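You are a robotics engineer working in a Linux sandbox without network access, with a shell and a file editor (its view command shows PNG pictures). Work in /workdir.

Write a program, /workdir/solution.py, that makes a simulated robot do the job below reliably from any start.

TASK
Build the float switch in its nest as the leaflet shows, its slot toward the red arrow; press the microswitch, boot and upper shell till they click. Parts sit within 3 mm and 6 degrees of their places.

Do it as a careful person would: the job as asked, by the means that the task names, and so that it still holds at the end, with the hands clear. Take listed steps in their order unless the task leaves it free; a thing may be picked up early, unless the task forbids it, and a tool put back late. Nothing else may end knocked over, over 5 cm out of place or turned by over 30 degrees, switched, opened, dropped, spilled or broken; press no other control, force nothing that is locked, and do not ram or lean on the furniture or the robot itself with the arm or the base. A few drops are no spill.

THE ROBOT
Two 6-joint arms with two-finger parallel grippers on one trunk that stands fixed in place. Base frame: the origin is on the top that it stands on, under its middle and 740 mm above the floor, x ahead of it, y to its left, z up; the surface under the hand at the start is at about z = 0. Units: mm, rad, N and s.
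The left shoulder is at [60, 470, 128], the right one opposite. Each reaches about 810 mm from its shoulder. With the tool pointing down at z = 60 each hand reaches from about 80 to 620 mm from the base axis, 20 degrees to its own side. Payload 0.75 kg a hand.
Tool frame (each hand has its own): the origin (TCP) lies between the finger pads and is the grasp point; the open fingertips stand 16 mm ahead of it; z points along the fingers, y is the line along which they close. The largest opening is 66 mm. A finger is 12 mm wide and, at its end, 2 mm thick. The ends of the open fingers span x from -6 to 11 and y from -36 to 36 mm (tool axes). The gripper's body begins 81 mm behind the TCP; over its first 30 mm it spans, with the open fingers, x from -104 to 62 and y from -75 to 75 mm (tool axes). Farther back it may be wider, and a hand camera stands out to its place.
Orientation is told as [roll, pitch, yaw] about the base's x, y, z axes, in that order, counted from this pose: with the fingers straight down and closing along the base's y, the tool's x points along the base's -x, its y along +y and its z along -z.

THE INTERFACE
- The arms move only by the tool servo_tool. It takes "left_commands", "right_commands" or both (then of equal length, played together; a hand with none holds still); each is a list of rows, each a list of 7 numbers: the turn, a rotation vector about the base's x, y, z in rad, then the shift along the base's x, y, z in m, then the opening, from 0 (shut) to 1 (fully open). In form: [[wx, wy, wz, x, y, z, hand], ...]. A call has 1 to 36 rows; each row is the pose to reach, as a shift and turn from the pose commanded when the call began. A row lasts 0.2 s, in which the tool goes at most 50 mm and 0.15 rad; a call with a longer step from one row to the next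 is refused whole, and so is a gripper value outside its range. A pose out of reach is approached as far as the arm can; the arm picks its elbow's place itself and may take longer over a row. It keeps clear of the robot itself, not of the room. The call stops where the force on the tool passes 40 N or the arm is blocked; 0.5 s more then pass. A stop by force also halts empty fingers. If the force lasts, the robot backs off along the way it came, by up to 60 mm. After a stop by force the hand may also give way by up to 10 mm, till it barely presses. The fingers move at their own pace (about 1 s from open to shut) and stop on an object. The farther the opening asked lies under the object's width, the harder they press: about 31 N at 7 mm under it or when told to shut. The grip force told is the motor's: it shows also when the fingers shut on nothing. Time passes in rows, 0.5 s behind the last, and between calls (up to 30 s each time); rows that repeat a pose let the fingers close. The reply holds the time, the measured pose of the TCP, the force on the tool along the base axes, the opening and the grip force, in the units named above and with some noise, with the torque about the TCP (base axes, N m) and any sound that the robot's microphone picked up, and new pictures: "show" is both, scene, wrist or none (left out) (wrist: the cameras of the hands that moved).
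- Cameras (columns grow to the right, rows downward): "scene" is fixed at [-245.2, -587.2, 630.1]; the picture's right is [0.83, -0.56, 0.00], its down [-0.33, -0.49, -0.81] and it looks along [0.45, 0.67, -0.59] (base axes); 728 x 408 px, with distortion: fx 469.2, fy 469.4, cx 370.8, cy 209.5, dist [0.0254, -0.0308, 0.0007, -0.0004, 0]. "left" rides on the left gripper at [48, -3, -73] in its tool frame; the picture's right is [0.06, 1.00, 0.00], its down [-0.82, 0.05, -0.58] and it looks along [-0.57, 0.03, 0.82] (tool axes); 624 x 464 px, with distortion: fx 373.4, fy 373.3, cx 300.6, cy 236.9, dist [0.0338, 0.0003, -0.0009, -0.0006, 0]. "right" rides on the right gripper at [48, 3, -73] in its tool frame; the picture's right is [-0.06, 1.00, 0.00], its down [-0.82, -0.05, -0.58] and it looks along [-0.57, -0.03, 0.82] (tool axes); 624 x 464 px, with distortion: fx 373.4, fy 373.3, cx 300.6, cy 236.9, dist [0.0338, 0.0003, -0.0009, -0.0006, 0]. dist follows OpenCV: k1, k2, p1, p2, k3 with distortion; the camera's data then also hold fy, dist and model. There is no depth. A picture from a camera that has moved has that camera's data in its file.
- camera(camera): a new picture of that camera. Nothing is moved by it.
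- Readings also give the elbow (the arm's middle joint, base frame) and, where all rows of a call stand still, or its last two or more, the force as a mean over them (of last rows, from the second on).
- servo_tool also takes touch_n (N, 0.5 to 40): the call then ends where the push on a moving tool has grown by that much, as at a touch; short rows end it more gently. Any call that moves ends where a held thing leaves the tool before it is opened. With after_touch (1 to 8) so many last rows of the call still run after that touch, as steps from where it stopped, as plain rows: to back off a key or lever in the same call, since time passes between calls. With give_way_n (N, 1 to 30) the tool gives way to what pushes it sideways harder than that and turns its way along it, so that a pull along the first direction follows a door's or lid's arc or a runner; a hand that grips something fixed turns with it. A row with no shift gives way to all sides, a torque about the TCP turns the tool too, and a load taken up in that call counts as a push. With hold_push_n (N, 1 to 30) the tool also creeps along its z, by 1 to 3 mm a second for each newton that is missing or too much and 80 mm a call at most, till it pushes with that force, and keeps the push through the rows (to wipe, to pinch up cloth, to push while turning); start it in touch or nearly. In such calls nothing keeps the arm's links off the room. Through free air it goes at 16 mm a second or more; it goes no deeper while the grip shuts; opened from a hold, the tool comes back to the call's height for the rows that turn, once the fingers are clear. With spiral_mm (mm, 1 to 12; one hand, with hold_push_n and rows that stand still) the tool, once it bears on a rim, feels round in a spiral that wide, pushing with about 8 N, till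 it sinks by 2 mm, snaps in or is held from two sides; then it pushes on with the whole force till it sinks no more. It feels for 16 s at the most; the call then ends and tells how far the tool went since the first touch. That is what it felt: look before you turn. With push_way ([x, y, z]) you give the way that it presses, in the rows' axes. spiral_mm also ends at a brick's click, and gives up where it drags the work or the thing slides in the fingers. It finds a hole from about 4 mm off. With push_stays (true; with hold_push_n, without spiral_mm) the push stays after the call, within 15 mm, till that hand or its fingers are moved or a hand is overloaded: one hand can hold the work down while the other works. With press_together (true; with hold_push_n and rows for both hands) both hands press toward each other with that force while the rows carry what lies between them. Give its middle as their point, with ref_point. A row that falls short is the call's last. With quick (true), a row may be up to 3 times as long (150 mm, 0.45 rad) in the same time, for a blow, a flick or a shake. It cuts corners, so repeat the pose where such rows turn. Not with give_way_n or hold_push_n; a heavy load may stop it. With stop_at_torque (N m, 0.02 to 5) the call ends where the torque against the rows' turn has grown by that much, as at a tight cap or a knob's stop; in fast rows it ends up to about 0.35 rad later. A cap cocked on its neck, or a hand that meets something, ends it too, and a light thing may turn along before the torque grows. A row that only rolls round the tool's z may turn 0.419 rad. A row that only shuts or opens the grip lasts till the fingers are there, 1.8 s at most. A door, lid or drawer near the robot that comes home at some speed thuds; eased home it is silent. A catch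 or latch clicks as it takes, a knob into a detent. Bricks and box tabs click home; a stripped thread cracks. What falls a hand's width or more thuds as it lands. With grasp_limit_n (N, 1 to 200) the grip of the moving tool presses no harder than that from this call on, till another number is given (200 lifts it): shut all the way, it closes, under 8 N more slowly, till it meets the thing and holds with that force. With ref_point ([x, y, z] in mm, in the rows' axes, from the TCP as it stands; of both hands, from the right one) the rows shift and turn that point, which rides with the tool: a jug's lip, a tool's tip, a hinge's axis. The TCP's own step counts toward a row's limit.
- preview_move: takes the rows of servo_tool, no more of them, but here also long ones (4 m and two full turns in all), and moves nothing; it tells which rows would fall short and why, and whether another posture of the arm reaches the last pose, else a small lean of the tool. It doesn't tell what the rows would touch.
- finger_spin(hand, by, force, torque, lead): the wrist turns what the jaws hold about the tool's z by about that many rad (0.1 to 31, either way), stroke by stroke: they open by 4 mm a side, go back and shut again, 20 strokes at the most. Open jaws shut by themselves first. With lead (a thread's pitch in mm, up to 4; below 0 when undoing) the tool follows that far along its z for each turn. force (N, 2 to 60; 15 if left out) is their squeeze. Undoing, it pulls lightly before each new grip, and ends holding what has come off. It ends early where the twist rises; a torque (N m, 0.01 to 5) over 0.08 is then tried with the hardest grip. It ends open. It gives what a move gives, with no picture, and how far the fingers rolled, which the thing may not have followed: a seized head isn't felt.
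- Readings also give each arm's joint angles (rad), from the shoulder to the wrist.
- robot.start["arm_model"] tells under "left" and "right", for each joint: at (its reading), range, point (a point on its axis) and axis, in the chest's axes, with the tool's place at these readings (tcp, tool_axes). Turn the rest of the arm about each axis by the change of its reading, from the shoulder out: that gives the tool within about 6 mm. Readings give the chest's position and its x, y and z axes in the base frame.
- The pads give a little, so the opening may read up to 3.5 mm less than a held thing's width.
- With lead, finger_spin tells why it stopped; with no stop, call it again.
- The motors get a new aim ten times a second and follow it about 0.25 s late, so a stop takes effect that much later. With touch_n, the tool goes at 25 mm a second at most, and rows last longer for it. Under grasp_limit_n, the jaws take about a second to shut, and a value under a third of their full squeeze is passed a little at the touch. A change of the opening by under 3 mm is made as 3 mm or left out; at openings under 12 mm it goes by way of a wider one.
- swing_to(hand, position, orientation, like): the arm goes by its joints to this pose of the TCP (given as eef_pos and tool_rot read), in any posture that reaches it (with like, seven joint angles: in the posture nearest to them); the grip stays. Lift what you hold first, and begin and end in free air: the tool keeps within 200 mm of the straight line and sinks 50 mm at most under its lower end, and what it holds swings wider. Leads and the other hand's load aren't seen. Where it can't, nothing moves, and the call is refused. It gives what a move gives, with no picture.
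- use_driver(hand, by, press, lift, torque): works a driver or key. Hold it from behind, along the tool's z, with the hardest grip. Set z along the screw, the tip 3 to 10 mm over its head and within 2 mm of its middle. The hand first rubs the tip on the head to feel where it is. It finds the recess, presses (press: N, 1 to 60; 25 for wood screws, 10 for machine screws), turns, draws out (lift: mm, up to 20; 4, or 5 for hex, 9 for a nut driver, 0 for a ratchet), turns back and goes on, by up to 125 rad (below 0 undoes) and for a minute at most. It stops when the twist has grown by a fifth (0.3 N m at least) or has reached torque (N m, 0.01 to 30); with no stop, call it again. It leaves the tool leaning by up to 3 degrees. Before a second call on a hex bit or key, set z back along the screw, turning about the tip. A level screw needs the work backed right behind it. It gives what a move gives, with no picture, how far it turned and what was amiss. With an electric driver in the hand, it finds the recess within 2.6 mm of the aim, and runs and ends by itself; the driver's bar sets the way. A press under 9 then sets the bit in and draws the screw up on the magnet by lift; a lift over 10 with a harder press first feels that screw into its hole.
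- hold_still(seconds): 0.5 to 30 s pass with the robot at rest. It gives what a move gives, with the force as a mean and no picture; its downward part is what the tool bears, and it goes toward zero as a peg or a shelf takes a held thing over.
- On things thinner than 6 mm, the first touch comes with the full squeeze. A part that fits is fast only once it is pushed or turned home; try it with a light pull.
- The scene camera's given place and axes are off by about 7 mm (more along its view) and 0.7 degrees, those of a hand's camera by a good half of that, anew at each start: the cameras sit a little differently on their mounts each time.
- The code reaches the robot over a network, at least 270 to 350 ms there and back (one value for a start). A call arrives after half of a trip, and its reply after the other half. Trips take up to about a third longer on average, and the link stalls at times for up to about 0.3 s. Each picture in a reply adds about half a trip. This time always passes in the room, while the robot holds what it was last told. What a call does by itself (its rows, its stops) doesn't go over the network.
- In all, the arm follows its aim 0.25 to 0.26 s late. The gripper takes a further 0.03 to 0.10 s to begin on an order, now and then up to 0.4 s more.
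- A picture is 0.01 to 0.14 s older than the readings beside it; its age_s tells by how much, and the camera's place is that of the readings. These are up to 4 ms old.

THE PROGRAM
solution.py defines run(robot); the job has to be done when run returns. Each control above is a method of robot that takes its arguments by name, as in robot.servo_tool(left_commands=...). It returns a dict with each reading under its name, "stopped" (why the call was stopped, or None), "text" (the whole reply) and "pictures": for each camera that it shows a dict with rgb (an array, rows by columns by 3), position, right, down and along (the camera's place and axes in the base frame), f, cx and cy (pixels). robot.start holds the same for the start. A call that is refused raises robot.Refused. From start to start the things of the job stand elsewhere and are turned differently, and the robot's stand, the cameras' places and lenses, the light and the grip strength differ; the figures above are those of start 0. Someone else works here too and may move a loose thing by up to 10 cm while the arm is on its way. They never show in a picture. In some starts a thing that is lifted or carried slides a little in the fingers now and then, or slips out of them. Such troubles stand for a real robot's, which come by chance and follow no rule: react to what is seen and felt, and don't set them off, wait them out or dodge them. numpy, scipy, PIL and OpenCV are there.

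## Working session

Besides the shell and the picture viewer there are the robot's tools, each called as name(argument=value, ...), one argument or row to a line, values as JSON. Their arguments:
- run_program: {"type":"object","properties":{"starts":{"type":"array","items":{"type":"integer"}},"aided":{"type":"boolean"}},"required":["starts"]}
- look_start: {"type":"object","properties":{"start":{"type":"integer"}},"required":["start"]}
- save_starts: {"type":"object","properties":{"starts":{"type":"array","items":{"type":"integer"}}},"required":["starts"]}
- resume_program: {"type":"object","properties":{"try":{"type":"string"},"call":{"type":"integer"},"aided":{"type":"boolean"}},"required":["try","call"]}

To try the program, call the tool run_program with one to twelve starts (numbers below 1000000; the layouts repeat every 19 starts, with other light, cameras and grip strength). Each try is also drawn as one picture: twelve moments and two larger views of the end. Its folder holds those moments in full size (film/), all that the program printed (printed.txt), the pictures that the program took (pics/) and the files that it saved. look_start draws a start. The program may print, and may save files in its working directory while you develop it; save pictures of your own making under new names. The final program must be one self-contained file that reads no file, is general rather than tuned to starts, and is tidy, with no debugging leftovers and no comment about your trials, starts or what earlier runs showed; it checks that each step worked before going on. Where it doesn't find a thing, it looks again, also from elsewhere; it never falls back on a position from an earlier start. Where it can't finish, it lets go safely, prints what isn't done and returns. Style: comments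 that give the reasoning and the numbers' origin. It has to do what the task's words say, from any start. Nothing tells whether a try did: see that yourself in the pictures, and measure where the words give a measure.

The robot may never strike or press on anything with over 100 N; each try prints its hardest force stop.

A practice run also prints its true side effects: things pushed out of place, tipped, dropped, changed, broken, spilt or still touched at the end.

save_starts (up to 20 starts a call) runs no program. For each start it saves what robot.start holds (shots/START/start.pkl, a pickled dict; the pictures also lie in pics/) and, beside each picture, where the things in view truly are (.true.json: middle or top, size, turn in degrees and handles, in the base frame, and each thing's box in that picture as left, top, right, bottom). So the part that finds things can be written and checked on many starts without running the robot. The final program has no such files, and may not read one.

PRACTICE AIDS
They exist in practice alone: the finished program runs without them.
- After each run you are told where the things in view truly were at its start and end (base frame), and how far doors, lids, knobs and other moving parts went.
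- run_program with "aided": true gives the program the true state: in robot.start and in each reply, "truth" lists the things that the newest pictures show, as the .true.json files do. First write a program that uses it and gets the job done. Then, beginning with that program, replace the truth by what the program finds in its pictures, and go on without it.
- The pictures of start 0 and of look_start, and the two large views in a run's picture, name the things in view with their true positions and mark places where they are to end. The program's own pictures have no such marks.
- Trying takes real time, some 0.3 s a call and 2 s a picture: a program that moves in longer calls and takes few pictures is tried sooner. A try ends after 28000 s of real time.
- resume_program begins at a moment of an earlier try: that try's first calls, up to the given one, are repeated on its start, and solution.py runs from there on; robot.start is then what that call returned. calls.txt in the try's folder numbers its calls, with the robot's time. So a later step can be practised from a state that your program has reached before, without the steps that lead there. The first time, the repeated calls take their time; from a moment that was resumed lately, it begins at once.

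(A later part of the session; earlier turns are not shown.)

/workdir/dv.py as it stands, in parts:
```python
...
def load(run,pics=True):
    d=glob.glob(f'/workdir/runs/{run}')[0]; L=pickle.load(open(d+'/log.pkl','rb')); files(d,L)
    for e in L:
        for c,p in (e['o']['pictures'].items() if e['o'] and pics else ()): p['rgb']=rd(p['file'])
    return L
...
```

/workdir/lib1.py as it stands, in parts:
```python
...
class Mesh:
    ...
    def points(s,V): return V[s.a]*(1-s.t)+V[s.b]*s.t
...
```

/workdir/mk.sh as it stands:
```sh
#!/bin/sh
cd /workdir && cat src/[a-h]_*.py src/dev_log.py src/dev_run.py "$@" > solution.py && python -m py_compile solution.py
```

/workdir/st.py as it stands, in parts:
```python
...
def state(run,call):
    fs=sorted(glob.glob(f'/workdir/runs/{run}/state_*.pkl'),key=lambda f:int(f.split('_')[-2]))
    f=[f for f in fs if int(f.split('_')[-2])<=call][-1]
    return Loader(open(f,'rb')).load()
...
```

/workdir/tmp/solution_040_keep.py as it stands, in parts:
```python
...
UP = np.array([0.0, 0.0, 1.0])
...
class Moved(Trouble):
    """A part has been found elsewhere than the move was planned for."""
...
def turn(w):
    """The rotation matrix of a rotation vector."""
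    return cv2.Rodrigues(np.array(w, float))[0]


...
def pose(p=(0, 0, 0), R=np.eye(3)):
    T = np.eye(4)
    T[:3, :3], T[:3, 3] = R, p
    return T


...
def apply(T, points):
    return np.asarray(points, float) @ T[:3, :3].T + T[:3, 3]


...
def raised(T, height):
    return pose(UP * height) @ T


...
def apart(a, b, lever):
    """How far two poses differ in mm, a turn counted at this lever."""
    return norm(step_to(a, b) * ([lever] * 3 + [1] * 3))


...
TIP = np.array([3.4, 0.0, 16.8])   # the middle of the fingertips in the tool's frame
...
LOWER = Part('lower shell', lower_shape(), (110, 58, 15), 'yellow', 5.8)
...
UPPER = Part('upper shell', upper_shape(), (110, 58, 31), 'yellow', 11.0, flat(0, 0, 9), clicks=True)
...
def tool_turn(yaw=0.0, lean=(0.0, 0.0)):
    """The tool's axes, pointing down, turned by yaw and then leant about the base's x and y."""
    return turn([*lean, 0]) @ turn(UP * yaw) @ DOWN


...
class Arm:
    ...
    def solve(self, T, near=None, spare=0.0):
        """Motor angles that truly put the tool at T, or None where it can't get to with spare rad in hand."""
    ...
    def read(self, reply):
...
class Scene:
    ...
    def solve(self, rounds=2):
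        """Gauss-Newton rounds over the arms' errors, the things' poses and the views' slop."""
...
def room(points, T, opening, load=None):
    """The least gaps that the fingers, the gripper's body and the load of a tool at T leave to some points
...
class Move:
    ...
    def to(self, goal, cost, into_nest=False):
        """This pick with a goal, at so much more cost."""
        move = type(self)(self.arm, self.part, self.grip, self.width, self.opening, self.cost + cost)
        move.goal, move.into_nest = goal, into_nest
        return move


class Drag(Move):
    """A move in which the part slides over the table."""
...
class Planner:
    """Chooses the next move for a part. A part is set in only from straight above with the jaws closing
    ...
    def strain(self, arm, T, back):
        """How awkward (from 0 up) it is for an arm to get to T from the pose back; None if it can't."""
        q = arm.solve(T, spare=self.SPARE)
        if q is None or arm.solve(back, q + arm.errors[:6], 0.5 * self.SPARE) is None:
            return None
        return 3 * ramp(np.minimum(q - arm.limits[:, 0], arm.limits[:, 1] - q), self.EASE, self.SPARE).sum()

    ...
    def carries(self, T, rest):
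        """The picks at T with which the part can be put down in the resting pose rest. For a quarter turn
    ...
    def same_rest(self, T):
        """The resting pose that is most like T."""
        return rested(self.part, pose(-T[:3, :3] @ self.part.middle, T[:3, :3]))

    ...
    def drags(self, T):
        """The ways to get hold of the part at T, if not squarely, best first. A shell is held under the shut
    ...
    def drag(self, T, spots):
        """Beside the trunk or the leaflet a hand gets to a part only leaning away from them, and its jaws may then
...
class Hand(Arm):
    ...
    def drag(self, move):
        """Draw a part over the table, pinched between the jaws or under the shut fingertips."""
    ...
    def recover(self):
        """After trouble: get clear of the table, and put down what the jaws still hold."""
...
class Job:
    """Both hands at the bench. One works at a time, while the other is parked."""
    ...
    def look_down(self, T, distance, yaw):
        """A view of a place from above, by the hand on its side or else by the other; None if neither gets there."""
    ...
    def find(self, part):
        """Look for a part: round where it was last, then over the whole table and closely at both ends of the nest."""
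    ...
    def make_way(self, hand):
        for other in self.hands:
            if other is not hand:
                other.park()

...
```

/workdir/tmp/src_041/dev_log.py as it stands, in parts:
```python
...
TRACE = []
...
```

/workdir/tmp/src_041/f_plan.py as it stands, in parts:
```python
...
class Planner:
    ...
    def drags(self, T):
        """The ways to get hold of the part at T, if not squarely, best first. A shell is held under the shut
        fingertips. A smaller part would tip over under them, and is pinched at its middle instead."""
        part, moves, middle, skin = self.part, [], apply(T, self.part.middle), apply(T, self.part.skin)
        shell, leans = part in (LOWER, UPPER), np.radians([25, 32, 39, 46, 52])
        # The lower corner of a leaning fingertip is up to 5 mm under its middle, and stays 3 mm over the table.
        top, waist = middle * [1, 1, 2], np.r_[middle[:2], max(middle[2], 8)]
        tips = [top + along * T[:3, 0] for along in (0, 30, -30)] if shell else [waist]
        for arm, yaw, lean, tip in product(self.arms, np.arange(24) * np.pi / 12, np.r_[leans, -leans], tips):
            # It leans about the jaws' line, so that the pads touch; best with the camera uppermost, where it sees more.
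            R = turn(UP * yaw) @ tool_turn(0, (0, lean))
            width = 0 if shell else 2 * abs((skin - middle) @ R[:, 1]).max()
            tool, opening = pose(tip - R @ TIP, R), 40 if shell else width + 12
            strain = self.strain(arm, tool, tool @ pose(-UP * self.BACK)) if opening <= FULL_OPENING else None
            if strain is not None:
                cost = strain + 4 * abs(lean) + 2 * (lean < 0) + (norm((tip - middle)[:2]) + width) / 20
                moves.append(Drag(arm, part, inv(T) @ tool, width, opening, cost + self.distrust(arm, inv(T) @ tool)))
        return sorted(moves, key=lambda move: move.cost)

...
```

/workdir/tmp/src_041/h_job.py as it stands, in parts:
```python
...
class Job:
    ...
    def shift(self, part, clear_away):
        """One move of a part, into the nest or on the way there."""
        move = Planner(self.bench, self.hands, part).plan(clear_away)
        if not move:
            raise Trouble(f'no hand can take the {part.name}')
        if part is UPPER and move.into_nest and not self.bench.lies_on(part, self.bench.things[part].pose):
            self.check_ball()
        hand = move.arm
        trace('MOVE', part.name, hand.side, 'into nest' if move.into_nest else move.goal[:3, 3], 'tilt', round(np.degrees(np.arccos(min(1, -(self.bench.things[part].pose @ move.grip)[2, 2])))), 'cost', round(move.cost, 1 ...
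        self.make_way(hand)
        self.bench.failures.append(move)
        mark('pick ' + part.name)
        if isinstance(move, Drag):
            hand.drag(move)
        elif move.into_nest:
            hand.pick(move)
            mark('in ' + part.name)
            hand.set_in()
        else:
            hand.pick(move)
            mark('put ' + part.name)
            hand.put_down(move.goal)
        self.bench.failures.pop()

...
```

```bash
cd /workdir && cat st.py; cat mc.py; sed -n 1,200p mc2.py; grep -n -A22 "def finger_shape" src/*.py; grep -n "^TIP" src/*.py
```

```text
# load a saved job state and make Views from logged pictures
from dv import *
class Loader(pickle.Unpickler):
    def persistent_load(s, k):
        return globals()[k[1]] if k[0] == 'class' else next(p for p in ORDER + [NEST, LEAFLET] if p.name == k[1]) if k[0] == 'part' else None
def state(run,call):
    fs=sorted(glob.glob(f'/workdir/runs/{run}/state_*.pkl'),key=lambda f:int(f.split('_')[-2]))
    f=[f for f in fs if int(f.split('_')[-2])<=call][-1]
    return Loader(open(f,'rb')).load()
def view_at(job,L,i):
    o=L[i]['o']; side=[c for c in o['pictures'] if c!='scene'][0]
    p=o['pictures'][side]; p['rgb']=rd(p['file'])
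    h=next(h for h in job.hands if h.side==side); h.read(o); return View(h)
# Monte Carlo: the due part is moved by 50..100 mm; can the planner still build it in?
from t7 import *
def chain(B,arms,p,away=False):
    N=B.things[NEST].pose; s=[]
    for n in range(5):
        m=Planner(B,arms,p).plan(away)
        if not m: return s+['NONE']
        kind=getattr(m,'kind',None) or ('drag' if not m.width else 'in' if m.into_nest else 'put')
        s.append('%s%.0f'%(kind,m.cost))
        if m.into_nest or away: return s
        B.things[p]=Thing(p,m.goal)
    return s+['LOOP']
def cases(k,count):
    rng=np.random.default_rng(k); arms,B=layout(k); N=B.things[NEST].pose
    if B.lies_on(BALL,B.things[BALL].pose):
        B.things[BALL]=Thing(BALL,Planner(B,arms,BALL).plan(True).goal)
    for p in ORDER:
        T0=B.things[p].pose; n=0
        for _ in range(count*3):
            a,d=rng.uniform(0,2*np.pi),rng.uniform(50,100); T=pose((d*np.cos(a),d*np.sin(a),0))@T0
            sk=apply(T,p.skin[::3]); mid=apply(T,p.middle)
            ob=B.obstacles(p); ob=ob[ob[:,2]<40]
            if norm(mid[:2])<100 or mid[0]<0 or not B.on_table(*mid[:2]) or B.neighbours(p,T,0) or cKDTree(ob[:,:2]).query(sk[:,:2])[0].min()<8: continue
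            n+=1
            if n>count: break
            B.things[p]=Thing(p,T); yield arms,B,p,T
            B.things[p]=Thing(p,T0)
        B.things[p]=Thing(p,(N if p is LOWER else B.things[LOWER].pose)@p.place); B.built.append(p)
if __name__=='__main__':
    rows=[]
    for k in range(int(sys.argv[1]),19,2):
        t0=time.time()
        for n,(arms,B,p,T) in enumerate(cases(k,8)):
            t1=time.time(); s=chain(B,arms,p); rows.append((k,n,p.name,apply(T,p.middle)[:2].round(),round(np.degrees(np.arctan2(T[1,1],T[0,1]))),s,round(time.time()-t1,1)))
        print(k,round(time.time()-t0),flush=True)
    pickle.dump(rows,open(f'tmp/mc{sys.argv[1]}.pkl','wb'))
from mc import *
R=pickle.load(open('tmp/mc0.pkl','rb'))+pickle.load(open('tmp/mc1.pkl','rb'))
hard={(r[0],r[1]) for r in R if r[5][0][:4] in('drag','NONE')}
def show(m,T):
    R=(T@m.grip)[:3,:3]
    return f"{m.arm.side} lean {np.degrees(np.arcsin(R[2,0])):.0f} jaw {np.degrees(np.arctan2(R[1,1],R[0,1]))-90:.0f} along {m.grip[0,3]:.0f} w {m.width:.0f} to {apply(m.goal,m.part.middle)[:2].round()} cost {m.cost:.1f}"
arms,B=layout(11); [B.things.pop(p) for p in ORDER[:-1]]; T=B.things[UPPER].pose; print('11',show(Planner(B,arms,UPPER).plan(),T))
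for k in sorted({k for k,n in hard}):
    for n,(arms,B,p,T) in enumerate(cases(k,8)):
        if (k,n) in hard:
            t0=time.time(); m=Planner(B,arms,p).plan(); print(k,n,p.name,apply(T,p.middle)[:2].round(),m and show(m,T),round(time.time()-t0,1),flush=True)
src/a_geo.py:282:def finger_shape(opening, back=-23.0):
src/a_geo.py-283-    """Both fingers in the tool's frame: wedges that widen evenly from the tip to z = back."""
src/a_geo.py-284-    tip, widening = np.array([-1.6, 8.4, -0.1, 1.45]), np.array([-14.6, 7.5, 4.1, 19.25]) / 39.8
src/a_geo.py-285-
src/a_geo.py-286-    def section(z, side):
src/a_geo.py-287-        x0, x1, y0, y1 = tip + widening * (TIP[2] - z)
src/a_geo.py-288-        return np.array([[x, side * (y + opening / 2), z] for x, y in ((x1, y1), (x0, y1), (x0, y0), (x1, y0))])[::side]
src/a_geo.py-289-    return [loft(None, [section(back, side), section(TIP[2], side)]) for side in (1, -1)]
src/a_geo.py-290-
src/a_geo.py-291-
src/a_geo.py-292-class Part:
src/a_geo.py-293-    def __init__(self, name, solids, size, colour, grip=0.0, place=np.eye(4), alike=False, clicks=False):
src/a_geo.py-294-        self.name, self.mesh = name, Mesh(solids, 1.0 if size[0] < 50 else 2.0)
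src/a_geo.py-295-        self.size = np.array(size, float)  # of the body, without cable or terminals
src/a_geo.py-296-        self.colour = colour               # the one that says where a search for it is worth while
src/a_geo.py-297-        self.grip = grip                   # height of the fingertips on it: just clear of what it is set into
src/a_geo.py-298-        self.place = place                 # in the lower shell's frame, and that one's in the nest's
src/a_geo.py-299-        self.alike = alike                 # the same after half a turn
src/a_geo.py-300-        self.clicks = clicks               # when it is pressed home
src/a_geo.py-301-        self.look = self.mesh              # what its colours are matched with
src/a_geo.py-302-        self.feet = self.mesh.corners      # what it may rest on
src/a_geo.py-303-        self.tones = {'dull' if name in ('steel', 'pale', 'glint') else name for name in self.mesh.colours if name}
src/a_geo.py-304-        self.middle = UP * size[2] / 2
src/a_geo.py:309:TIP = np.array([3.4, 0.0, 16.8])   # the middle of the fingertips in the tool's frame
```

```bash
cd /workdir && cat > t14.py <<'E'
from st import *
job=state('042_start87',192); B=job.bench; P=Planner(B,job.hands,UPPER); T=B.things[UPPER].pose
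for m in P.drags(T):
    R=(T@m.grip)[:3,:3]; f,b,_=room(P.points,T@m.grip,0)
    print(f"{m.arm.side} lean {np.degrees(np.arcsin(R[2,0])):.0f} jaw {np.degrees(np.arctan2(R[1,1],R[0,1]))-90:.0f} along {apply(m.grip,TIP)[0]:.0f} cost {m.cost:.1f} room {f:.0f} {b:.0f}", m.arm.solve(T@m.grip).round(2).tolist())
E
python t14.py; grep -h -A9 "EXPERIMENT drag.*\(upper\|lower\)" runs/038*/trace.txt runs/039*/trace.txt | grep -E "EXPERIMENT" | cut -c1-140
```

```text
right lean 46 jaw -15 along -0 cost 3.5 room 27 17 [1.24, 0.21, 2.24, 1.01, 1.02, 0.85]
right lean 52 jaw 0 along -0 cost 3.6 room 27 7 [1.23, 0.36, 2.07, 0.92, 1.25, 0.72]
right lean 52 jaw -15 along -0 cost 3.6 room 27 7 [1.2, 0.26, 2.24, 1.09, 1.09, 0.74]
right lean 46 jaw 0 along -0 cost 4.5 room 27 22 [1.27, 0.3, 2.08, 0.86, 1.18, 0.8]
right lean 46 jaw -15 along 30 cost 4.7 room 27 19 [1.22, 0.14, 2.35, 1.02, 1.01, 0.8]
right lean 46 jaw -30 along -0 cost 4.9 room 27 13 [1.25, 0.11, 2.39, 1.21, 0.84, 0.89]
right lean 52 jaw 0 along 30 cost 5.1 room 27 7 [1.21, 0.29, 2.19, 0.92, 1.23, 0.67]
right lean 52 jaw -15 along 30 cost 5.1 room 27 7 [1.17, 0.2, 2.35, 1.1, 1.08, 0.68]
right lean 52 jaw -15 along -30 cost 5.1 room 27 6 [1.22, 0.32, 2.13, 1.09, 1.1, 0.79]
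right lean 46 jaw 0 along 30 cost 5.3 room 27 22 [1.25, 0.23, 2.2, 0.86, 1.16, 0.75]
right lean 52 jaw 15 along -0 cost 5.5 room 27 7 [1.28, 0.45, 1.9, 0.78, 1.41, 0.68]
right lean 52 jaw 0 along -30 cost 5.5 room 27 7 [1.24, 0.42, 1.95, 0.92, 1.28, 0.77]
right lean -52 jaw -195 along -0 cost 5.6 room 27 27 [1.21, 0.24, 2.24, 1.1, 1.09, -2.38]
right lean 39 jaw -15 along -0 cost 5.7 room 28 31 [1.3, 0.15, 2.23, 0.9, 0.95, 1.0]
right lean 52 jaw -30 along -0 cost 5.7 room 27 5 [1.2, 0.16, 2.41, 1.32, 0.92, 0.73]
right lean -52 jaw -180 along -0 cost 5.7 room 27 30 [1.24, 0.34, 2.07, 0.92, 1.25, -2.41]
right lean 46 jaw -15 along -30 cost 5.8 room 27 15 [1.26, 0.27, 2.12, 1.0, 1.03, 0.9]
right lean -46 jaw -195 along -0 cost 6.2 room 27 22 [1.26, 0.19, 2.24, 1.01, 1.02, -2.27]
right lean 52 jaw 15 along 30 cost 6.4 room 27 7 [1.26, 0.38, 2.02, 0.77, 1.37, 0.63]
right lean 46 jaw -30 along 30 cost 6.5 room 27 15 [1.23, 0.04, 2.5, 1.22, 0.85, 0.84]
right lean 39 jaw -15 along 30 cost 6.5 room 28 39 [1.29, 0.08, 2.34, 0.91, 0.93, 0.96]
right lean 46 jaw 0 along -30 cost 6.7 room 27 11 [1.28, 0.37, 1.96, 0.85, 1.21, 0.84]
right lean -46 jaw -195 along 30 cost 6.8 room 27 40 [1.24, 0.12, 2.35, 1.02, 1.01, -2.32]
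right lean 52 jaw -30 along -30 cost 7.1 room 27 4 [1.22, 0.22, 2.3, 1.31, 0.92, 0.79]
right lean -46 jaw -180 along -0 cost 7.1 room 27 40 [1.28, 0.28, 2.08, 0.86, 1.18, -2.33]
right lean -52 jaw -195 along 30 cost 7.1 room 27 30 [1.18, 0.18, 2.35, 1.1, 1.08, -2.43]
right lean -52 jaw -195 along -30 cost 7.1 room 27 13 [1.23, 0.31, 2.13, 1.09, 1.1, -2.33]
right lean -52 jaw -180 along 30 cost 7.1 room 27 30 [1.22, 0.27, 2.19, 0.92, 1.23, -2.46]
right lean 46 jaw -30 along -30 cost 7.2 room 27 11 [1.27, 0.18, 2.28, 1.19, 0.85, 0.94]
right lean 46 jaw 15 along 30 cost 7.4 room 27 18 [1.3, 0.32, 2.05, 0.73, 1.3, 0.69]
right lean 52 jaw 15 along -30 cost 7.5 room 25 6 [1.29, 0.52, 1.77, 0.78, 1.45, 0.72]
right lean -52 jaw -210 along -0 cost 7.6 room 27 30 [1.21, 0.14, 2.41, 1.31, 0.92, -2.38]
right lean -46 jaw -210 along -0 cost 7.6 room 27 28 [1.27, 0.09, 2.39, 1.2, 0.84, -2.22]
right lean 39 jaw -30 along 30 cost 7.6 room 28 23 [1.3, -0.02, 2.47, 1.06, 0.77, 1.06]
right lean -46 jaw -180 along 30 cost 7.9 room 27 40 [1.26, 0.21, 2.2, 0.86, 1.16, -2.37]
right lean -52 jaw -165 along -0 cost 7.9 room 27 19 [1.29, 0.43, 1.91, 0.78, 1.41, -2.45]
right lean -52 jaw -180 along -30 cost 8.0 room 27 2 [1.25, 0.41, 1.95, 0.92, 1.28, -2.36]
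right lean 52 jaw -30 along 30 cost 8.0 room 27 7 [1.17, 0.1, 2.52, 1.32, 0.93, 0.68]
right lean -46 jaw -195 along -30 cost 8.4 room 27 5 [1.28, 0.26, 2.12, 1.0, 1.03, -2.22]
right lean -46 jaw -210 along 30 cost 8.9 room 27 40 [1.25, 0.02, 2.49, 1.21, 0.84, -2.27]
right lean -52 jaw -165 along 30 cost 9.1 room 27 30 [1.27, 0.36, 2.03, 0.78, 1.37, -2.5]
right lean -52 jaw -210 along -30 cost 9.2 room 27 30 [1.24, 0.21, 2.3, 1.3, 0.92, -2.33]
right lean -46 jaw -180 along -30 cost 9.2 room 27 -2 [1.29, 0.36, 1.96, 0.85, 1.21, -2.28]
right lean -46 jaw -210 along -30 cost 9.8 room 27 17 [1.29, 0.17, 2.28, 1.18, 0.85, -2.17]
right lean -52 jaw -165 along -30 cost 9.9 room 25 -5 [1.3, 0.5, 1.77, 0.78, 1.45, -2.41]
right lean -52 jaw -210 along 30 cost 9.9 room 27 30 [1.18, 0.08, 2.51, 1.32, 0.93, -2.43]
  38 EXPERIMENT drag lower shell lean 32 width 0 from [286.  367.8   7.5] to [240.  300.    7.5]
 246 EXPERIMENT drag upper shell lean 39 width 0 from [ 196.  -124.7   15.5] to [ 270.  -120.    15.5]
  38 EXPERIMENT drag lower shell lean 39 width 0 from [220.7 167.    7.5] to [300.  180.    7.5]
 217 EXPERIMENT drag upper shell lean 32 width 0 from [165.4 -99.   15.4] to [ 150.  -180.    15.4]
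  38 EXPERIMENT drag lower shell lean 39 width 0 from [169.4 128.4   7.5] to [180.  210.    7.5]
 226 EXPERIMENT drag upper shell lean 39 width 0 from [157.  -16.6  15.6] to [150.   60.   15.6]
  51 EXPERIMENT drag lower shell lean 32 width 0 from [289.6 198.2   7.5] to [300.  120.    7.5]
 250 EXPERIMENT drag upper shell lean 32 width 0 from [ 125.1 -162.3   15.5] to [ 150.  -240.    15.5]
  31 EXPERIMENT drag upper shell lean 32 width 0 from [ 187.6 -236.6   15.5] to [ 240.  -180.    15.5]
```

```bash
cd /workdir && cat > src/x_lean.py <<'E'


# dev experiment: drag the upper shell about at forced leans and see how far it comes along
def build(self):
    bench, rng = self.bench, np.random.default_rng(1)
    for lean in LEANS:
        if UPPER not in bench.things: self.find(UPPER)
        T = bench.things[UPPER].pose
        P = Planner(bench, self.hands, UPPER)
        ms = [m for m in P.drags(T) if abs(np.degrees(np.arcsin((T @ m.grip)[2, 0])) - lean) < 2 and abs(apply(m.grip, TIP)[0]) < 5]
        spots, move = P.spots(T), None
        for m in ms[:30]:
            back = -(T @ m.grip)[:2, 2]; back /= norm(back)
            near = [s for s in spots if 70 < norm(s[1] - T[:2, 3]) < 230 and (s[1] - T[:2, 3]) @ back > 0.3 * norm(s[1] - T[:2, 3])]
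            P.drags = lambda T: [m]
            move = P.drag(T, near)
            if move: break
        if not move:
            print('lean', lean, 'no plan'); continue
        try:
            self.make_way(move.arm); move.arm.drag(move); self.find(UPPER)
            now = bench.things[UPPER].pose
            print('lean', lean, move.arm.side, 'from', T[:2, 3], 'to', move.goal[:2, 3], 'came to', now[:2, 3], 'share', round(norm(now[:2, 3] - T[:2, 3]) / norm(move.goal[:2, 3] - T[:2, 3]), 2))
        except Trouble as t:
            print('lean', lean, 'trouble', t)
            for hand in self.hands: hand.recover()
Job.build = build
LEANS = [46, 52, 39, 46, 52, -25, -32, -39, -46, 25, 32, 46]
E
./mk.sh src/x_lean.py && echo ok
```

```text
ok
```

resume_program(
  try="042_start87",
  call=192,
  aided=true,
)

```text
start 87: the program ran to its end; ended at 741 s after 34 calls; force stops 0; side effects: none; picture: runs/043_start87/film.png
truly, at the start (base frame, mm): lower float shell middle [340.0, -69.0, 8.0], turned 88.0 degrees; ballast weight middle [198.0, 7.0, 12.0], turned 65.0 degrees; ball cage middle [271.0, 161.0, 11.0], turned -5.0 degrees; steel ball middle [255.0, -90.0, 18.0], turned -41.0 degrees; microswitch middle [145.0, -157.0, 6.0], turned 176.0 degrees; cable boot middle [230.0, -302.0, 11.0], turned -107.0 degrees; upper float shell middle [10.0, -135.0, 16.0], turned -96.0 degrees; float switch leaflet middle [534.0, -91.0, 133.0], turned -100.0 degrees
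truly, at the end (base frame, mm): lower float shell middle [239.0, -130.0, 16.0], turned -90.0 degrees; ballast weight middle [240.0, -91.0, 24.0], turned 90.0 degrees; ball cage middle [240.0, -123.0, 23.0], turned 90.0 degrees; steel ball middle [239.0, -124.0, 25.0], turned 49.0 degrees; microswitch middle [240.0, -153.0, 22.0], turned -90.0 degrees; cable boot middle [240.0, -180.0, 23.0], turned -90.0 degrees; upper float shell middle [9.0, -136.0, 16.0], turned -96.0 degrees; float switch leaflet middle [534.0, -91.0, 133.0], turned -100.0 degrees
lean 46 no plan
lean 52 no plan
lean 39 no plan
lean 46 no plan
lean 52 no plan
lean -25 no plan
lean -32 no plan
lean -39 no plan
lean -46 right from [   7.3 -135.6] to [ 150. -300.] came to [   6.1 -136.7] share 0.01
lean 25 no plan
lean 32 no plan
lean 46 no plan
The float switch is built.
  34 END cpu 12 clock 740.7 pics 24
```

```bash
cd /workdir && cat > t14.py <<'E'
from st import *
job=state('042_start87',192); B=job.bench; P=Planner(B,job.hands,UPPER); T=B.things[UPPER].pose
middle,skin=apply(T,UPPER.middle),apply(T,UPPER.skin[::4]); low=cKDTree(P.points[P.points[:,2]<2*middle[2]])
spots=sorted((s for _,s in P.spots(T)),key=lambda s:norm(s-middle[:2]))[:30]
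ms=[m for m in P.drags(T) if (T@m.grip)[2,0]>0]
for spot in spots[:10]:
    steps=np.linspace(0,1,20)[1:,None]*np.r_[spot-middle[:2],0]; goal=pose(steps[-1])@T
    free=all(low.query(skin+s)[0].min()>5 for s in steps); car=bool(P.carries(goal,P.same_rest(goal)))
    print(spot,free,car)
    if free and car:
        for m in ms[:24]:
            R=(T@m.grip)[:3,:3]
            r=[room(P.points,pose(s)@T@m.grip,0)[:2] for s in steps]
            q=m.arm.solve(goal@m.grip,spare=-0.5)
            print(f"    lean {np.degrees(np.arcsin(R[2,0])):.0f} jaw {np.degrees(np.arctan2(R[1,1],R[0,1]))-90:.0f} along {apply(m.grip,TIP)[0]:.0f} cost {m.cost:.1f}", P.strain(m.arm,goal@m.grip,raised(goal@m.grip,50)), np.min(r,0).round(), None if q is None else q.round(2).tolist())
print(job.hands[1].limits.round(2).tolist())
E
python t14.py | head -110
```

```text
[ 150. -300.] True True
    lean 46 jaw -15 along -0 cost 3.5 0.0 [27. -7.] [0.49, 0.12, 2.37, 0.56, 1.31, 0.46]
    lean 52 jaw 0 along -0 cost 3.6 0.0 [ 27. -20.] [0.57, 0.26, 2.24, 0.48, 1.45, 0.35]
    lean 52 jaw -15 along -0 cost 3.6 0.0 [ 27. -14.] [0.45, 0.2, 2.34, 0.59, 1.37, 0.4]
    lean 46 jaw 0 along -0 cost 4.5 0.0 [ 27. -10.] [0.6, 0.18, 2.27, 0.46, 1.38, 0.39]
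    lean 46 jaw -15 along 30 cost 4.7 0.16018283561358734 [27.  1.] [0.39, 0.08, 2.43, 0.5, 1.32, 0.4]
    lean 46 jaw -30 along -0 cost 4.9 0.5512449593537264 [27.  4.] [0.38, 0.05, 2.48, 0.67, 1.23, 0.51]
    lean 52 jaw 0 along 30 cost 5.1 0.0 [ 27. -14.] [0.5, 0.22, 2.31, 0.42, 1.44, 0.3]
    lean 52 jaw -15 along 30 cost 5.1 0.0 [27. -5.] [0.36, 0.17, 2.4, 0.52, 1.37, 0.35]
    lean 52 jaw -15 along -30 cost 5.1 0.0 [ 25. -20.] [0.54, 0.24, 2.28, 0.65, 1.37, 0.46]
    lean 46 jaw 0 along 30 cost 5.3 0.0 [27. -4.] [0.52, 0.14, 2.34, 0.4, 1.37, 0.33]
    lean 52 jaw 15 along -0 cost 5.5 0.0 [ 27. -21.] [0.7, 0.31, 2.15, 0.37, 1.51, 0.29]
    lean 52 jaw 0 along -30 cost 5.5 0.0 [ 22. -21.] [0.64, 0.31, 2.16, 0.53, 1.46, 0.4]
    lean 39 jaw -15 along -0 cost 5.7 0.0 [28.  4.] [0.54, 0.03, 2.41, 0.53, 1.23, 0.53]
    lean 52 jaw -30 along -0 cost 5.7 0.3818489340151024 [27. -5.] [0.34, 0.13, 2.46, 0.7, 1.29, 0.44]
    lean 46 jaw -15 along -30 cost 5.8 0.0 [ 27. -11.] [0.57, 0.17, 2.3, 0.62, 1.3, 0.51]
    lean 52 jaw 15 along 30 cost 6.4 0.0 [ 27. -17.] [0.63, 0.26, 2.23, 0.32, 1.49, 0.24]
    lean 46 jaw -30 along 30 cost 6.5 0.889319450980103 [27.  7.] [0.27, 0.02, 2.53, 0.6, 1.25, 0.45]
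    lean 39 jaw -15 along 30 cost 6.5 0.44202775193044747 [28.  9.] [0.44, -0.02, 2.47, 0.47, 1.25, 0.46]
    lean 46 jaw 0 along -30 cost 6.7 0.0 [ 27. -11.] [0.67, 0.23, 2.2, 0.5, 1.39, 0.44]
    lean 52 jaw -30 along -30 cost 7.1 0.0 [ 27. -13.] [0.44, 0.16, 2.41, 0.77, 1.27, 0.5]
    lean 46 jaw -30 along -30 cost 7.2 0.13209176882719195 [27. -6.] [0.48, 0.09, 2.42, 0.74, 1.2, 0.57]
    lean 46 jaw 15 along 30 cost 7.4 0.0 [27. -8.] [0.65, 0.18, 2.28, 0.31, 1.42, 0.26]
    lean 52 jaw 15 along -30 cost 7.5 0.0 [ 23. -22.] [0.75, 0.36, 2.06, 0.41, 1.54, 0.34]
    lean 39 jaw -30 along 30 cost 7.6 1.1019049096082272 [28. 17.] [0.33, -0.09, 2.55, 0.56, 1.19, 0.54]
[150.  30.] False True
[ 180. -300.] False True
[180.  30.] False True
[150.  60.] False True
[ 180. -330.] True True
    lean 46 jaw -15 along -0 cost 3.5 0.0 [27. -8.] [0.35, 0.16, 2.31, 0.47, 1.36, 0.39]
    lean 52 jaw 0 along -0 cost 3.6 0.0 [ 27. -19.] [0.45, 0.29, 2.19, 0.38, 1.49, 0.29]
    lean 52 jaw -15 along -0 cost 3.6 0.0 [ 27. -15.] [0.32, 0.24, 2.28, 0.49, 1.43, 0.35]
    lean 46 jaw 0 along -0 cost 4.5 0.0 [ 27. -11.] [0.47, 0.21, 2.23, 0.37, 1.42, 0.31]
    lean 46 jaw -15 along 30 cost 4.7 0.0 [27.  1.] [0.25, 0.13, 2.36, 0.4, 1.37, 0.33]
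    lean 46 jaw -30 along -0 cost 4.9 0.02537663114524108 [27.  3.] [0.23, 0.1, 2.41, 0.57, 1.29, 0.45]
    lean 52 jaw 0 along 30 cost 5.1 0.0 [ 27. -13.] [0.36, 0.25, 2.25, 0.32, 1.49, 0.23]
    lean 52 jaw -15 along 30 cost 5.1 0.0 [27. -5.] [0.23, 0.21, 2.32, 0.41, 1.43, 0.29]
    lean 52 jaw -15 along -30 cost 5.1 0.0 [ 24. -19.] [0.41, 0.27, 2.23, 0.55, 1.42, 0.4]
    lean 46 jaw 0 along 30 cost 5.3 0.0 [27. -5.] [0.38, 0.17, 2.29, 0.31, 1.42, 0.26]
    lean 52 jaw 15 along -0 cost 5.5 0.0 [ 27. -22.] [0.57, 0.32, 2.13, 0.28, 1.55, 0.22]
    lean 52 jaw 0 along -30 cost 5.5 0.0 [ 23. -21.] [0.52, 0.32, 2.13, 0.44, 1.5, 0.34]
    lean 39 jaw -15 along -0 cost 5.7 0.0 [28.  4.] [0.39, 0.07, 2.36, 0.44, 1.29, 0.44]
    lean 52 jaw -30 along -0 cost 5.7 0.0 [27. -5.] [0.2, 0.18, 2.38, 0.59, 1.35, 0.4]
    lean 46 jaw -15 along -30 cost 5.8 0.0 [ 27. -11.] [0.44, 0.19, 2.26, 0.52, 1.36, 0.45]
    lean 52 jaw 15 along 30 cost 6.4 0.0 [ 27. -17.] [0.5, 0.28, 2.2, 0.22, 1.52, 0.16]
    lean 46 jaw -30 along 30 cost 6.5 0.25969344071786116 [27.  6.] [0.12, 0.08, 2.44, 0.49, 1.31, 0.39]
    lean 39 jaw -15 along 30 cost 6.5 0.0 [28. 10.] [0.29, 0.03, 2.4, 0.38, 1.3, 0.38]
    lean 46 jaw 0 along -30 cost 6.7 0.0 [ 27. -10.] [0.54, 0.25, 2.17, 0.42, 1.43, 0.37]
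    lean 52 jaw -30 along -30 cost 7.1 0.0 [ 27. -13.] [0.3, 0.2, 2.34, 0.66, 1.34, 0.45]
    lean 46 jaw -30 along -30 cost 7.2 0.0 [27. -6.] [0.34, 0.12, 2.37, 0.64, 1.27, 0.51]
    lean 46 jaw 15 along 30 cost 7.4 0.0 [27. -8.] [0.51, 0.2, 2.24, 0.21, 1.46, 0.18]
    lean 52 jaw 15 along -30 cost 7.5 0.0 [ 22. -21.] [0.64, 0.37, 2.05, 0.33, 1.57, 0.26]
    lean 39 jaw -30 along 30 cost 7.6 0.5415880438848689 [28. 16.] [0.17, -0.03, 2.48, 0.47, 1.25, 0.46]
[180.  60.] False True
[ 210. -300.] False True
[210.  30.] False True
[150.  90.] False True
[[-1.0, 1.32], [-1.72, 1.12], [0.3, 3.01], [-1.5, 1.5], [0.3, 2.1], [-2.95, 2.95]]
```

```bash
cd /workdir && python - <<'E'
import re
def sub(path, old, new):
    s=open(path).read(); assert s.count(old)==1,(path,old,s.count(old)); open(path,'w').write(s.replace(old,new))
sub('src/f_plan.py', """        shell, leans = part in (LOWER, UPPER), np.radians([25, 32, 39, 46, 52])
""", """        shell, leans = part in (LOWER, UPPER), np.radians([25, 32, 39, 46, 52])
        # The hand leans about the jaws' line, best with the camera uppermost, where it sees more.
        # Only that way round do the fingertips hold on a shell's top; their other edge slides over it.
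        leans = leans if shell else np.r_[leans, -leans]
""")
sub('src/f_plan.py', """np.arange(24) * np.pi / 12, np.r_[leans, -leans], tips):
            # It leans about the jaws' line, so that the pads touch; best with the camera uppermost, where it sees more.
""", """np.arange(24) * np.pi / 12, leans, tips):
""")
sub('src/h_job.py', """            hand.drag(move)
""", """            hand.drag(move)
            self.find(part)
            # Beyond the 45 mm of room that a spot has, the drag counts as failed, so that another is chosen.
            if part in self.bench.things and apart(self.bench.things[part].pose, move.goal, 0) > 45:
                raise Moved(f'the {part.name} has not come along')
""")
E
grep -n -B1 -A6 "class Moved\|def apart\|def note\|def lose" src/*.py | cut -c1-170
cat > src/x_lean.py <<'E'


# dev experiment: drag the upper shell about at forced leans and see how far it comes along
def build(self):
    bench, rng = self.bench, np.random.default_rng(1)
    self.shift(UPPER, False)
    print('first', bench.things[UPPER].pose[:2, 3], len(bench.failures))
    for lean in LEANS:
        if UPPER not in bench.things: self.find(UPPER)
        T = bench.things[UPPER].pose
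        P = Planner(bench, self.hands, UPPER)
        ms = [m for m in P.drags(T) if abs(np.degrees(np.arcsin((T @ m.grip)[2, 0])) - lean) < 2]
        rng.shuffle(ms)
        spots, move = P.spots(T), None
        for m in ms[:60]:
            back = -(T @ m.grip)[:2, 2]; back /= norm(back)
            near = [s for s in spots if 70 < norm(s[1] - T[:2, 3]) < 230 and (s[1] - T[:2, 3]) @ back > 0.3 * norm(s[1] - T[:2, 3])]
            P.drags = lambda T: [m]
            move = P.drag(T, near)
            if move: break
        if not move:
            print('lean', lean, 'no plan'); continue
        try:
            self.make_way(move.arm); move.arm.drag(move); self.find(UPPER)
            now = bench.things[UPPER].pose
            print('lean', lean, 'along', round(apply(move.grip, TIP)[0]), move.arm.side, 'from', T[:2, 3], 'to', move.goal[:2, 3], 'came to', now[:2, 3], 'share', round(norm(now[:2, 3] - T[:2, 3]) / norm(move.goal[:2, 3] - T[:2, 3]), 2))
        except Trouble as t:
            print('lean', lean, 'trouble', t)
            for hand in self.hands: hand.recover()
Job.build = build
LEANS = [46, 52, 25, 46, 52, 32, 46, 52]
E
./mk.sh src/x_lean.py && echo ok
```

```text
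src/a_geo.py-32-
src/a_geo.py:33:class Moved(Trouble):
src/a_geo.py-34-    """A part has been found elsewhere than the move was planned for."""
src/a_geo.py-35-
src/a_geo.py-36-
src/a_geo.py-37-class GiveUp(Exception):
src/a_geo.py-38-    """The job can't be finished."""
src/a_geo.py-39-
--
src/a_geo.py-97-
src/a_geo.py:98:def apart(a, b, lever):
src/a_geo.py-99-    """How far two poses differ in mm, a turn counted at this lever."""
src/a_geo.py-100-    return norm(step_to(a, b) * ([lever] * 3 + [1] * 3))
src/a_geo.py-101-
src/a_geo.py-102-
src/a_geo.py-103-def turned_doubt(T, doubts):
src/a_geo.py-104-    """The covariance of a step that has these standard deviations along T's own axes."""
--
src/e_bench.py-43-
src/e_bench.py:44:    def note(self, part, T):
src/e_bench.py-45-        """A part now lies at T: flat on the table, unless something else may bear it."""
src/e_bench.py-46-        tilt, height = (0.1, 5) if self.askew(part, T) else (0.002, 0.1)
src/e_bench.py-47-        self.things[part] = Thing(part, T if height > 1 else rested(part, T), (tilt, tilt, 1, 50, 50, height))
src/e_bench.py-48-
src/e_bench.py-49-    def home(self, part):
src/e_bench.py-50-        """Where a part belongs."""
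--
src/e_bench.py-57-
src/e_bench.py:58:    def lose(self, part):
src/e_bench.py-59-        self.last_seen[part] = self.things.pop(part).pose
src/e_bench.py-60-
src/e_bench.py-61-    def fit(self, view, part, T, loose, tilt=0.02):
src/e_bench.py-62-        """Fit a part's edges to a view, from the pose T that may be loose mm and tilt rad off."""
src/e_bench.py-63-        to_camera, screens = inv(view.camera()), view.screens + self.screens(view, part, T)
src/e_bench.py-64-        doubt = turned_doubt(to_camera, [tilt, tilt, tilt + 0.03 * loose, loose + 1, loose + 1, 100 * tilt])
ok
```

resume_program(
  try="042_start87",
  call=192,
  aided=true,
)

```text
start 87: the program ran to its end; ended at 731 s after 33 calls; force stops 0; side effects: none; picture: runs/044_start87/film.png
truly, at the start (base frame, mm): lower float shell middle [340.0, -69.0, 8.0], turned 88.0 degrees; ballast weight middle [198.0, 7.0, 12.0], turned 65.0 degrees; ball cage middle [271.0, 161.0, 11.0], turned -5.0 degrees; steel ball middle [255.0, -90.0, 18.0], turned -41.0 degrees; microswitch middle [145.0, -157.0, 6.0], turned 176.0 degrees; cable boot middle [230.0, -302.0, 11.0], turned -107.0 degrees; upper float shell middle [10.0, -135.0, 16.0], turned -96.0 degrees; float switch leaflet middle [534.0, -91.0, 133.0], turned -100.0 degrees
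truly, at the end (base frame, mm): lower float shell middle [239.0, -130.0, 16.0], turned -90.0 degrees; ballast weight middle [240.0, -91.0, 24.0], turned 90.0 degrees; ball cage middle [240.0, -123.0, 23.0], turned 90.0 degrees; steel ball middle [239.0, -124.0, 25.0], turned 49.0 degrees; microswitch middle [240.0, -153.0, 22.0], turned -90.0 degrees; cable boot middle [240.0, -180.0, 23.0], turned -90.0 degrees; upper float shell middle [9.0, -134.0, 16.0], turned -96.0 degrees; float switch leaflet middle [534.0, -91.0, 133.0], turned -100.0 degrees
Not done, as the upper shell has not come along. Still to go in: upper shell.
  33 END cpu 8 clock 731.1 pics 24
```

```bash
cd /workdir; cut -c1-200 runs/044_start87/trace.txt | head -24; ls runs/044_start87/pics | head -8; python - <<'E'
import pickle,numpy as np
L=pickle.load(open('runs/044_start87/log.pkl','rb'))
for i,e in enumerate(L[:9]):
    o=e['o']; print(i,e['name'],len(e['kw'].get('right_commands',[])),o['right_eef_pos'],o['right_force'],o['right_opening'],o['right_grip_force'],o.get('heard'))
E
```

```text
   0 RESUMED /workdir/runs/042_start87/state_192_609.6.pkl
   0 MOVE upper shell right [ 150. -300.    0.] tilt 46 cost 6.5 at [   7.3 -135.6    0. ]
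   1     locate upper shell 0.98 0.86 [-0.   0.   0.1 -0.6 -0.   0. ]
   1    off [  0.1   0.3   0.1 -32.6  18.3 -31.9]
   4    on top 0.0 0 [ 1.2  1.  -0.5 -0.8  4.   3.9] [ 0.3 -2.1  8.8]
   7    dragged 0.0 [ 0.7  1.7 -0.2 -2.4  1.9  1.8] [ 2.2  1.3 -7.9]
   9     locate upper shell 0.0 0.96 [-0.   0.  11.6  5.  -6.1  0.8]
   9     instead None
  10     locate upper shell 0.0 1.0 [ 0.   0.   0.   2.9 -3.5  1.2]
  10     instead None
  11     locate upper shell 0.0 0.8 [ 0.   0.   0.   0.4 -0.9 -0.6]
  11     instead None
  11     in place cage 0.81 [ 0.2  0.   0.6  0.2 -0.4  0.3]
  32   found upper shell 0.75 0.98 [   6.9 -135.5    0. ] [0. 0. 1.] [0.2] []
  32 Traceback (most recent call last):
  File "solution.py", line 2057, in run
    job.build()
    ~~~~~~~~~^^
  File "solution.py", line 2151, in build
    self.shift(UPPER, False)
    ~~~~~~~~~~^^^^^^^^^^^^^^
  File "solution.py", line 2123, in shift
    return _shift(self, *a, **k)
  File "solution.py", line 1998, in shift
235_right.json
235_right.png
236_right.json
236_right.png
237_right.json
237_right.png
245_right.json
245_right.png
0 start 0 [234.7, -160.8, 75.1] [0.2, -0.7, -1.4] 26.8 0.0 None
1 servo_tool 27 [52.7, -181.8, 74.2] [-2.6, -3.8, -2.0] 39.8 0.2 None
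2 servo_tool 9 [34.3, -170.9, 58.3] [-2.0, -0.7, -1.1] 39.8 0.1 None
3 servo_tool 2 [34.3, -170.9, 58.5] [-2.1, -1.0, -0.4] 0.0 25.8 None
4 servo_tool 18 [19.6, -160.0, 45.2] [0.3, -2.1, 8.8] 0.0 25.2 None
5 servo_tool 36 [97.1, -251.5, 36.2] [2.6, 5.1, -5.4] 0.0 26.3 None
6 servo_tool 36 [167.5, -331.8, 35.9] [-7.3, 0.1, 1.6] 0.0 26.2 None
7 servo_tool 1 [164.4, -328.4, 40.8] [2.2, 1.3, -7.9] 0.0 26.2 None
8 servo_tool 16 [162.2, -328.3, 81.2] [-2.3, -1.9, -2.7] 0.0 26.1 None
```

View /workdir/runs/044_start87/film.png

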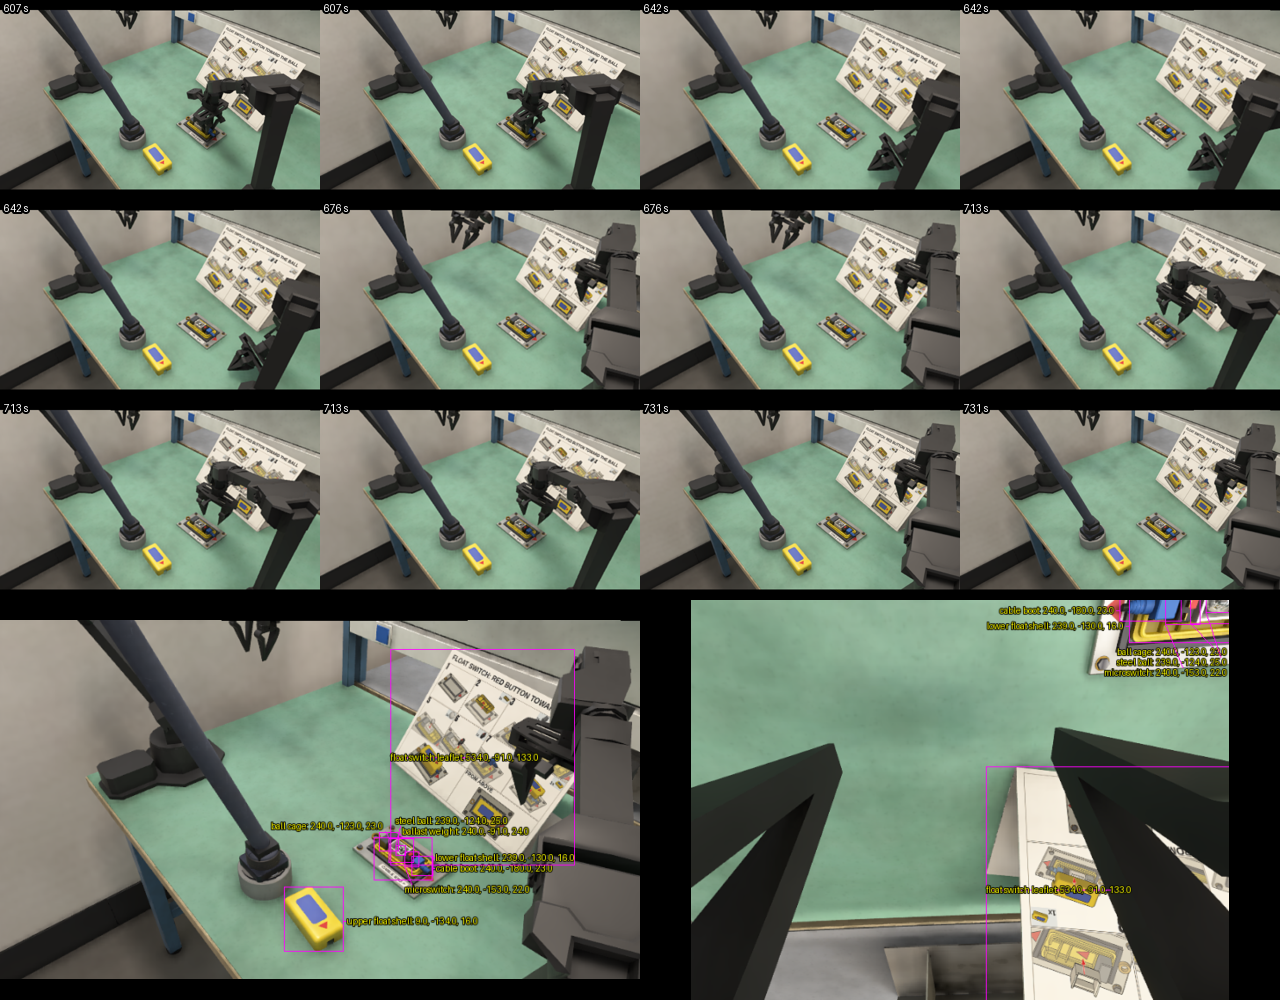

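```bash
cd /workdir && cat > src/x_one.py <<'E'


# dev experiment: one drag with given lean, jaw direction, tip place in the shell's frame, and shift
def one_drag(self, lean, jaw, tip, shift):
    bench = self.bench
    T = bench.things[UPPER].pose; P = Planner(bench, self.hands, UPPER); arm = self.hands[1]
    R = turn(UP * np.radians(jaw)) @ tool_turn(0, (0, np.radians(lean)))
    tool = pose(apply(T, np.array(tip, float)) - R @ TIP, R)
    move = Drag(arm, UPPER, inv(T) @ tool, 0, 40, 0).to(pose(np.r_[shift, 0]) @ T, 0)
    print('tip', apply(tool, TIP), 'q', arm.solve(tool, spare=-0.1) * 100, 'room', np.min([room(P.points, pose(np.r_[shift, 0] * s) @ tool, 0)[:2] for s in np.linspace(0, 1, 10)], 0))
    return move
def build(self):
    move = one_drag(self, *ONE)
    self.make_way(move.arm); move.arm.drag(move)
    print(*[t for t in TRACE if 'on top' in t or 'dragged' in t], sep='\n')
Job.build = build
Job.wind_up = lambda self: self.look_down(pose((70, -190, 0)), 290, 0)
E
cat > t15.py <<'E'
from st import *
src=open('src/x_one.py').read().split('def build')[0]; exec(src)
job=state('042_start87',192); print(job.bench.things[UPPER].pose.round(2))
for one in [(39,-15,(30,0,31),(143,-164)),(-52,-195,(35,-33,27),(70,-30)),(-52,-195,(20,-33,27),(70,-30)),(-52,-195,(0,-33,27),(70,-30)),(-49,-195,(35,-33,27),(70,-30)),(52,-15,(35,-33,29),(70,-30)),(-52,-180,(35,-33,27),(70,-30)),(-56,-180,(35,-33,27),(70,-30))]:
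    print(one); one_drag(job,*one)
E
./mk.sh && python t15.py; echo 'ONE = (39,-15,(30,0,31),(143,-164))' > tmp/one.py; ./mk.sh src/x_one.py tmp/one.py
```

```text
[[  -0.1    1.    -0.     7.3]
 [  -1.    -0.1   -0.  -135.6]
 [  -0.     0.     1.     0. ]
 [   0.     0.     0.     1. ]]
(39, -15, (30, 0, 31), (143, -164))
tip [   3.9 -165.4   31. ] q [128.8   7.8 233.8  91.1  93.3  95.8] room [27.8 10.5]
(-52, -195, (35, -33, 27), (70, -30))
tip [ -29.5 -166.6   27. ] q [ 129.6   16.3  239.8  119.2  101.  -243.5] room [23.  25.6]
(-52, -195, (20, -33, 27), (70, -30))
tip [ -27.7 -151.7   27. ] q [ 130.4   19.5  234.4  118.6  101.5 -241. ] room [23.1 25.6]
(-52, -195, (0, -33, 27), (70, -30))
tip [ -25.5 -131.8   27. ] q [ 131.4   23.9  226.9  117.6  102.2 -237.4] room [23.1 24. ]
(-49, -195, (35, -33, 27), (70, -30))
tip [ -29.5 -166.6   27. ] q [ 132.3   13.4  239.4  115.1   97.1 -237. ] room [23.2 30.8]
(52, -15, (35, -33, 29), (70, -30))
tip [ -29.5 -166.6   29. ] q [128.   17.5 239.9 118.9 101.3  68.8] room [25.  -5.7]
(-52, -180, (35, -33, 27), (70, -30))
tip [ -29.5 -166.6   27. ] q [ 131.6   25.9  223.5   99.7  116.3 -244.5] room [23.  25.6]
(-56, -180, (35, -33, 27), (70, -30))
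tip [ -29.5 -166.6   27. ] q [ 128.8   30.   223.   103.4  121.3 -250.3] room [22.8 18.6]
```

resume_program(
  try="042_start87",
  call=192,
  aided=true,
)

```text
start 87: the program ran to its end; ended at 650 s after 9 calls; force stops 0; side effects: none; picture: runs/045_start87/film.png
truly, at the start (base frame, mm): lower float shell middle [340.0, -69.0, 8.0], turned 88.0 degrees; ballast weight middle [198.0, 7.0, 12.0], turned 65.0 degrees; ball cage middle [271.0, 161.0, 11.0], turned -5.0 degrees; steel ball middle [255.0, -90.0, 18.0], turned -41.0 degrees; microswitch middle [145.0, -157.0, 6.0], turned 176.0 degrees; cable boot middle [230.0, -302.0, 11.0], turned -107.0 degrees; upper float shell middle [10.0, -135.0, 16.0], turned -96.0 degrees; float switch leaflet middle [534.0, -91.0, 133.0], turned -100.0 degrees
truly, at the end (base frame, mm): lower float shell middle [239.0, -130.0, 16.0], turned -90.0 degrees; ballast weight middle [240.0, -91.0, 24.0], turned 90.0 degrees; ball cage middle [240.0, -123.0, 23.0], turned 90.0 degrees; steel ball middle [239.0, -124.0, 25.0], turned 49.0 degrees; microswitch middle [240.0, -153.0, 22.0], turned -90.0 degrees; cable boot middle [240.0, -180.0, 23.0], turned -90.0 degrees; upper float shell middle [147.0, -287.0, 16.0], turned -93.0 degrees
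tip [   3.9 -165.4   31. ] q [128.8   7.8 233.8  91.1  93.3  95.8] room [27.8 10.5]
   4    on top 0.0 0 [ 0.9  0.2 -0.5  0.9  3.1  3.3] [ 3.5 -2.  10.6]
   7    dragged 0.0 [ 1.  -0.1 -0.9  1.7  5.2  2.9] [ 5.1  5.3 -1.8]
The float switch is built.
   9 END cpu 0 clock 649.8 pics 4
```

```bash
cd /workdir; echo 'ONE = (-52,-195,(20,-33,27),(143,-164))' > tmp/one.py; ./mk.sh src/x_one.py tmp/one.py
```

```text
(no output)
```

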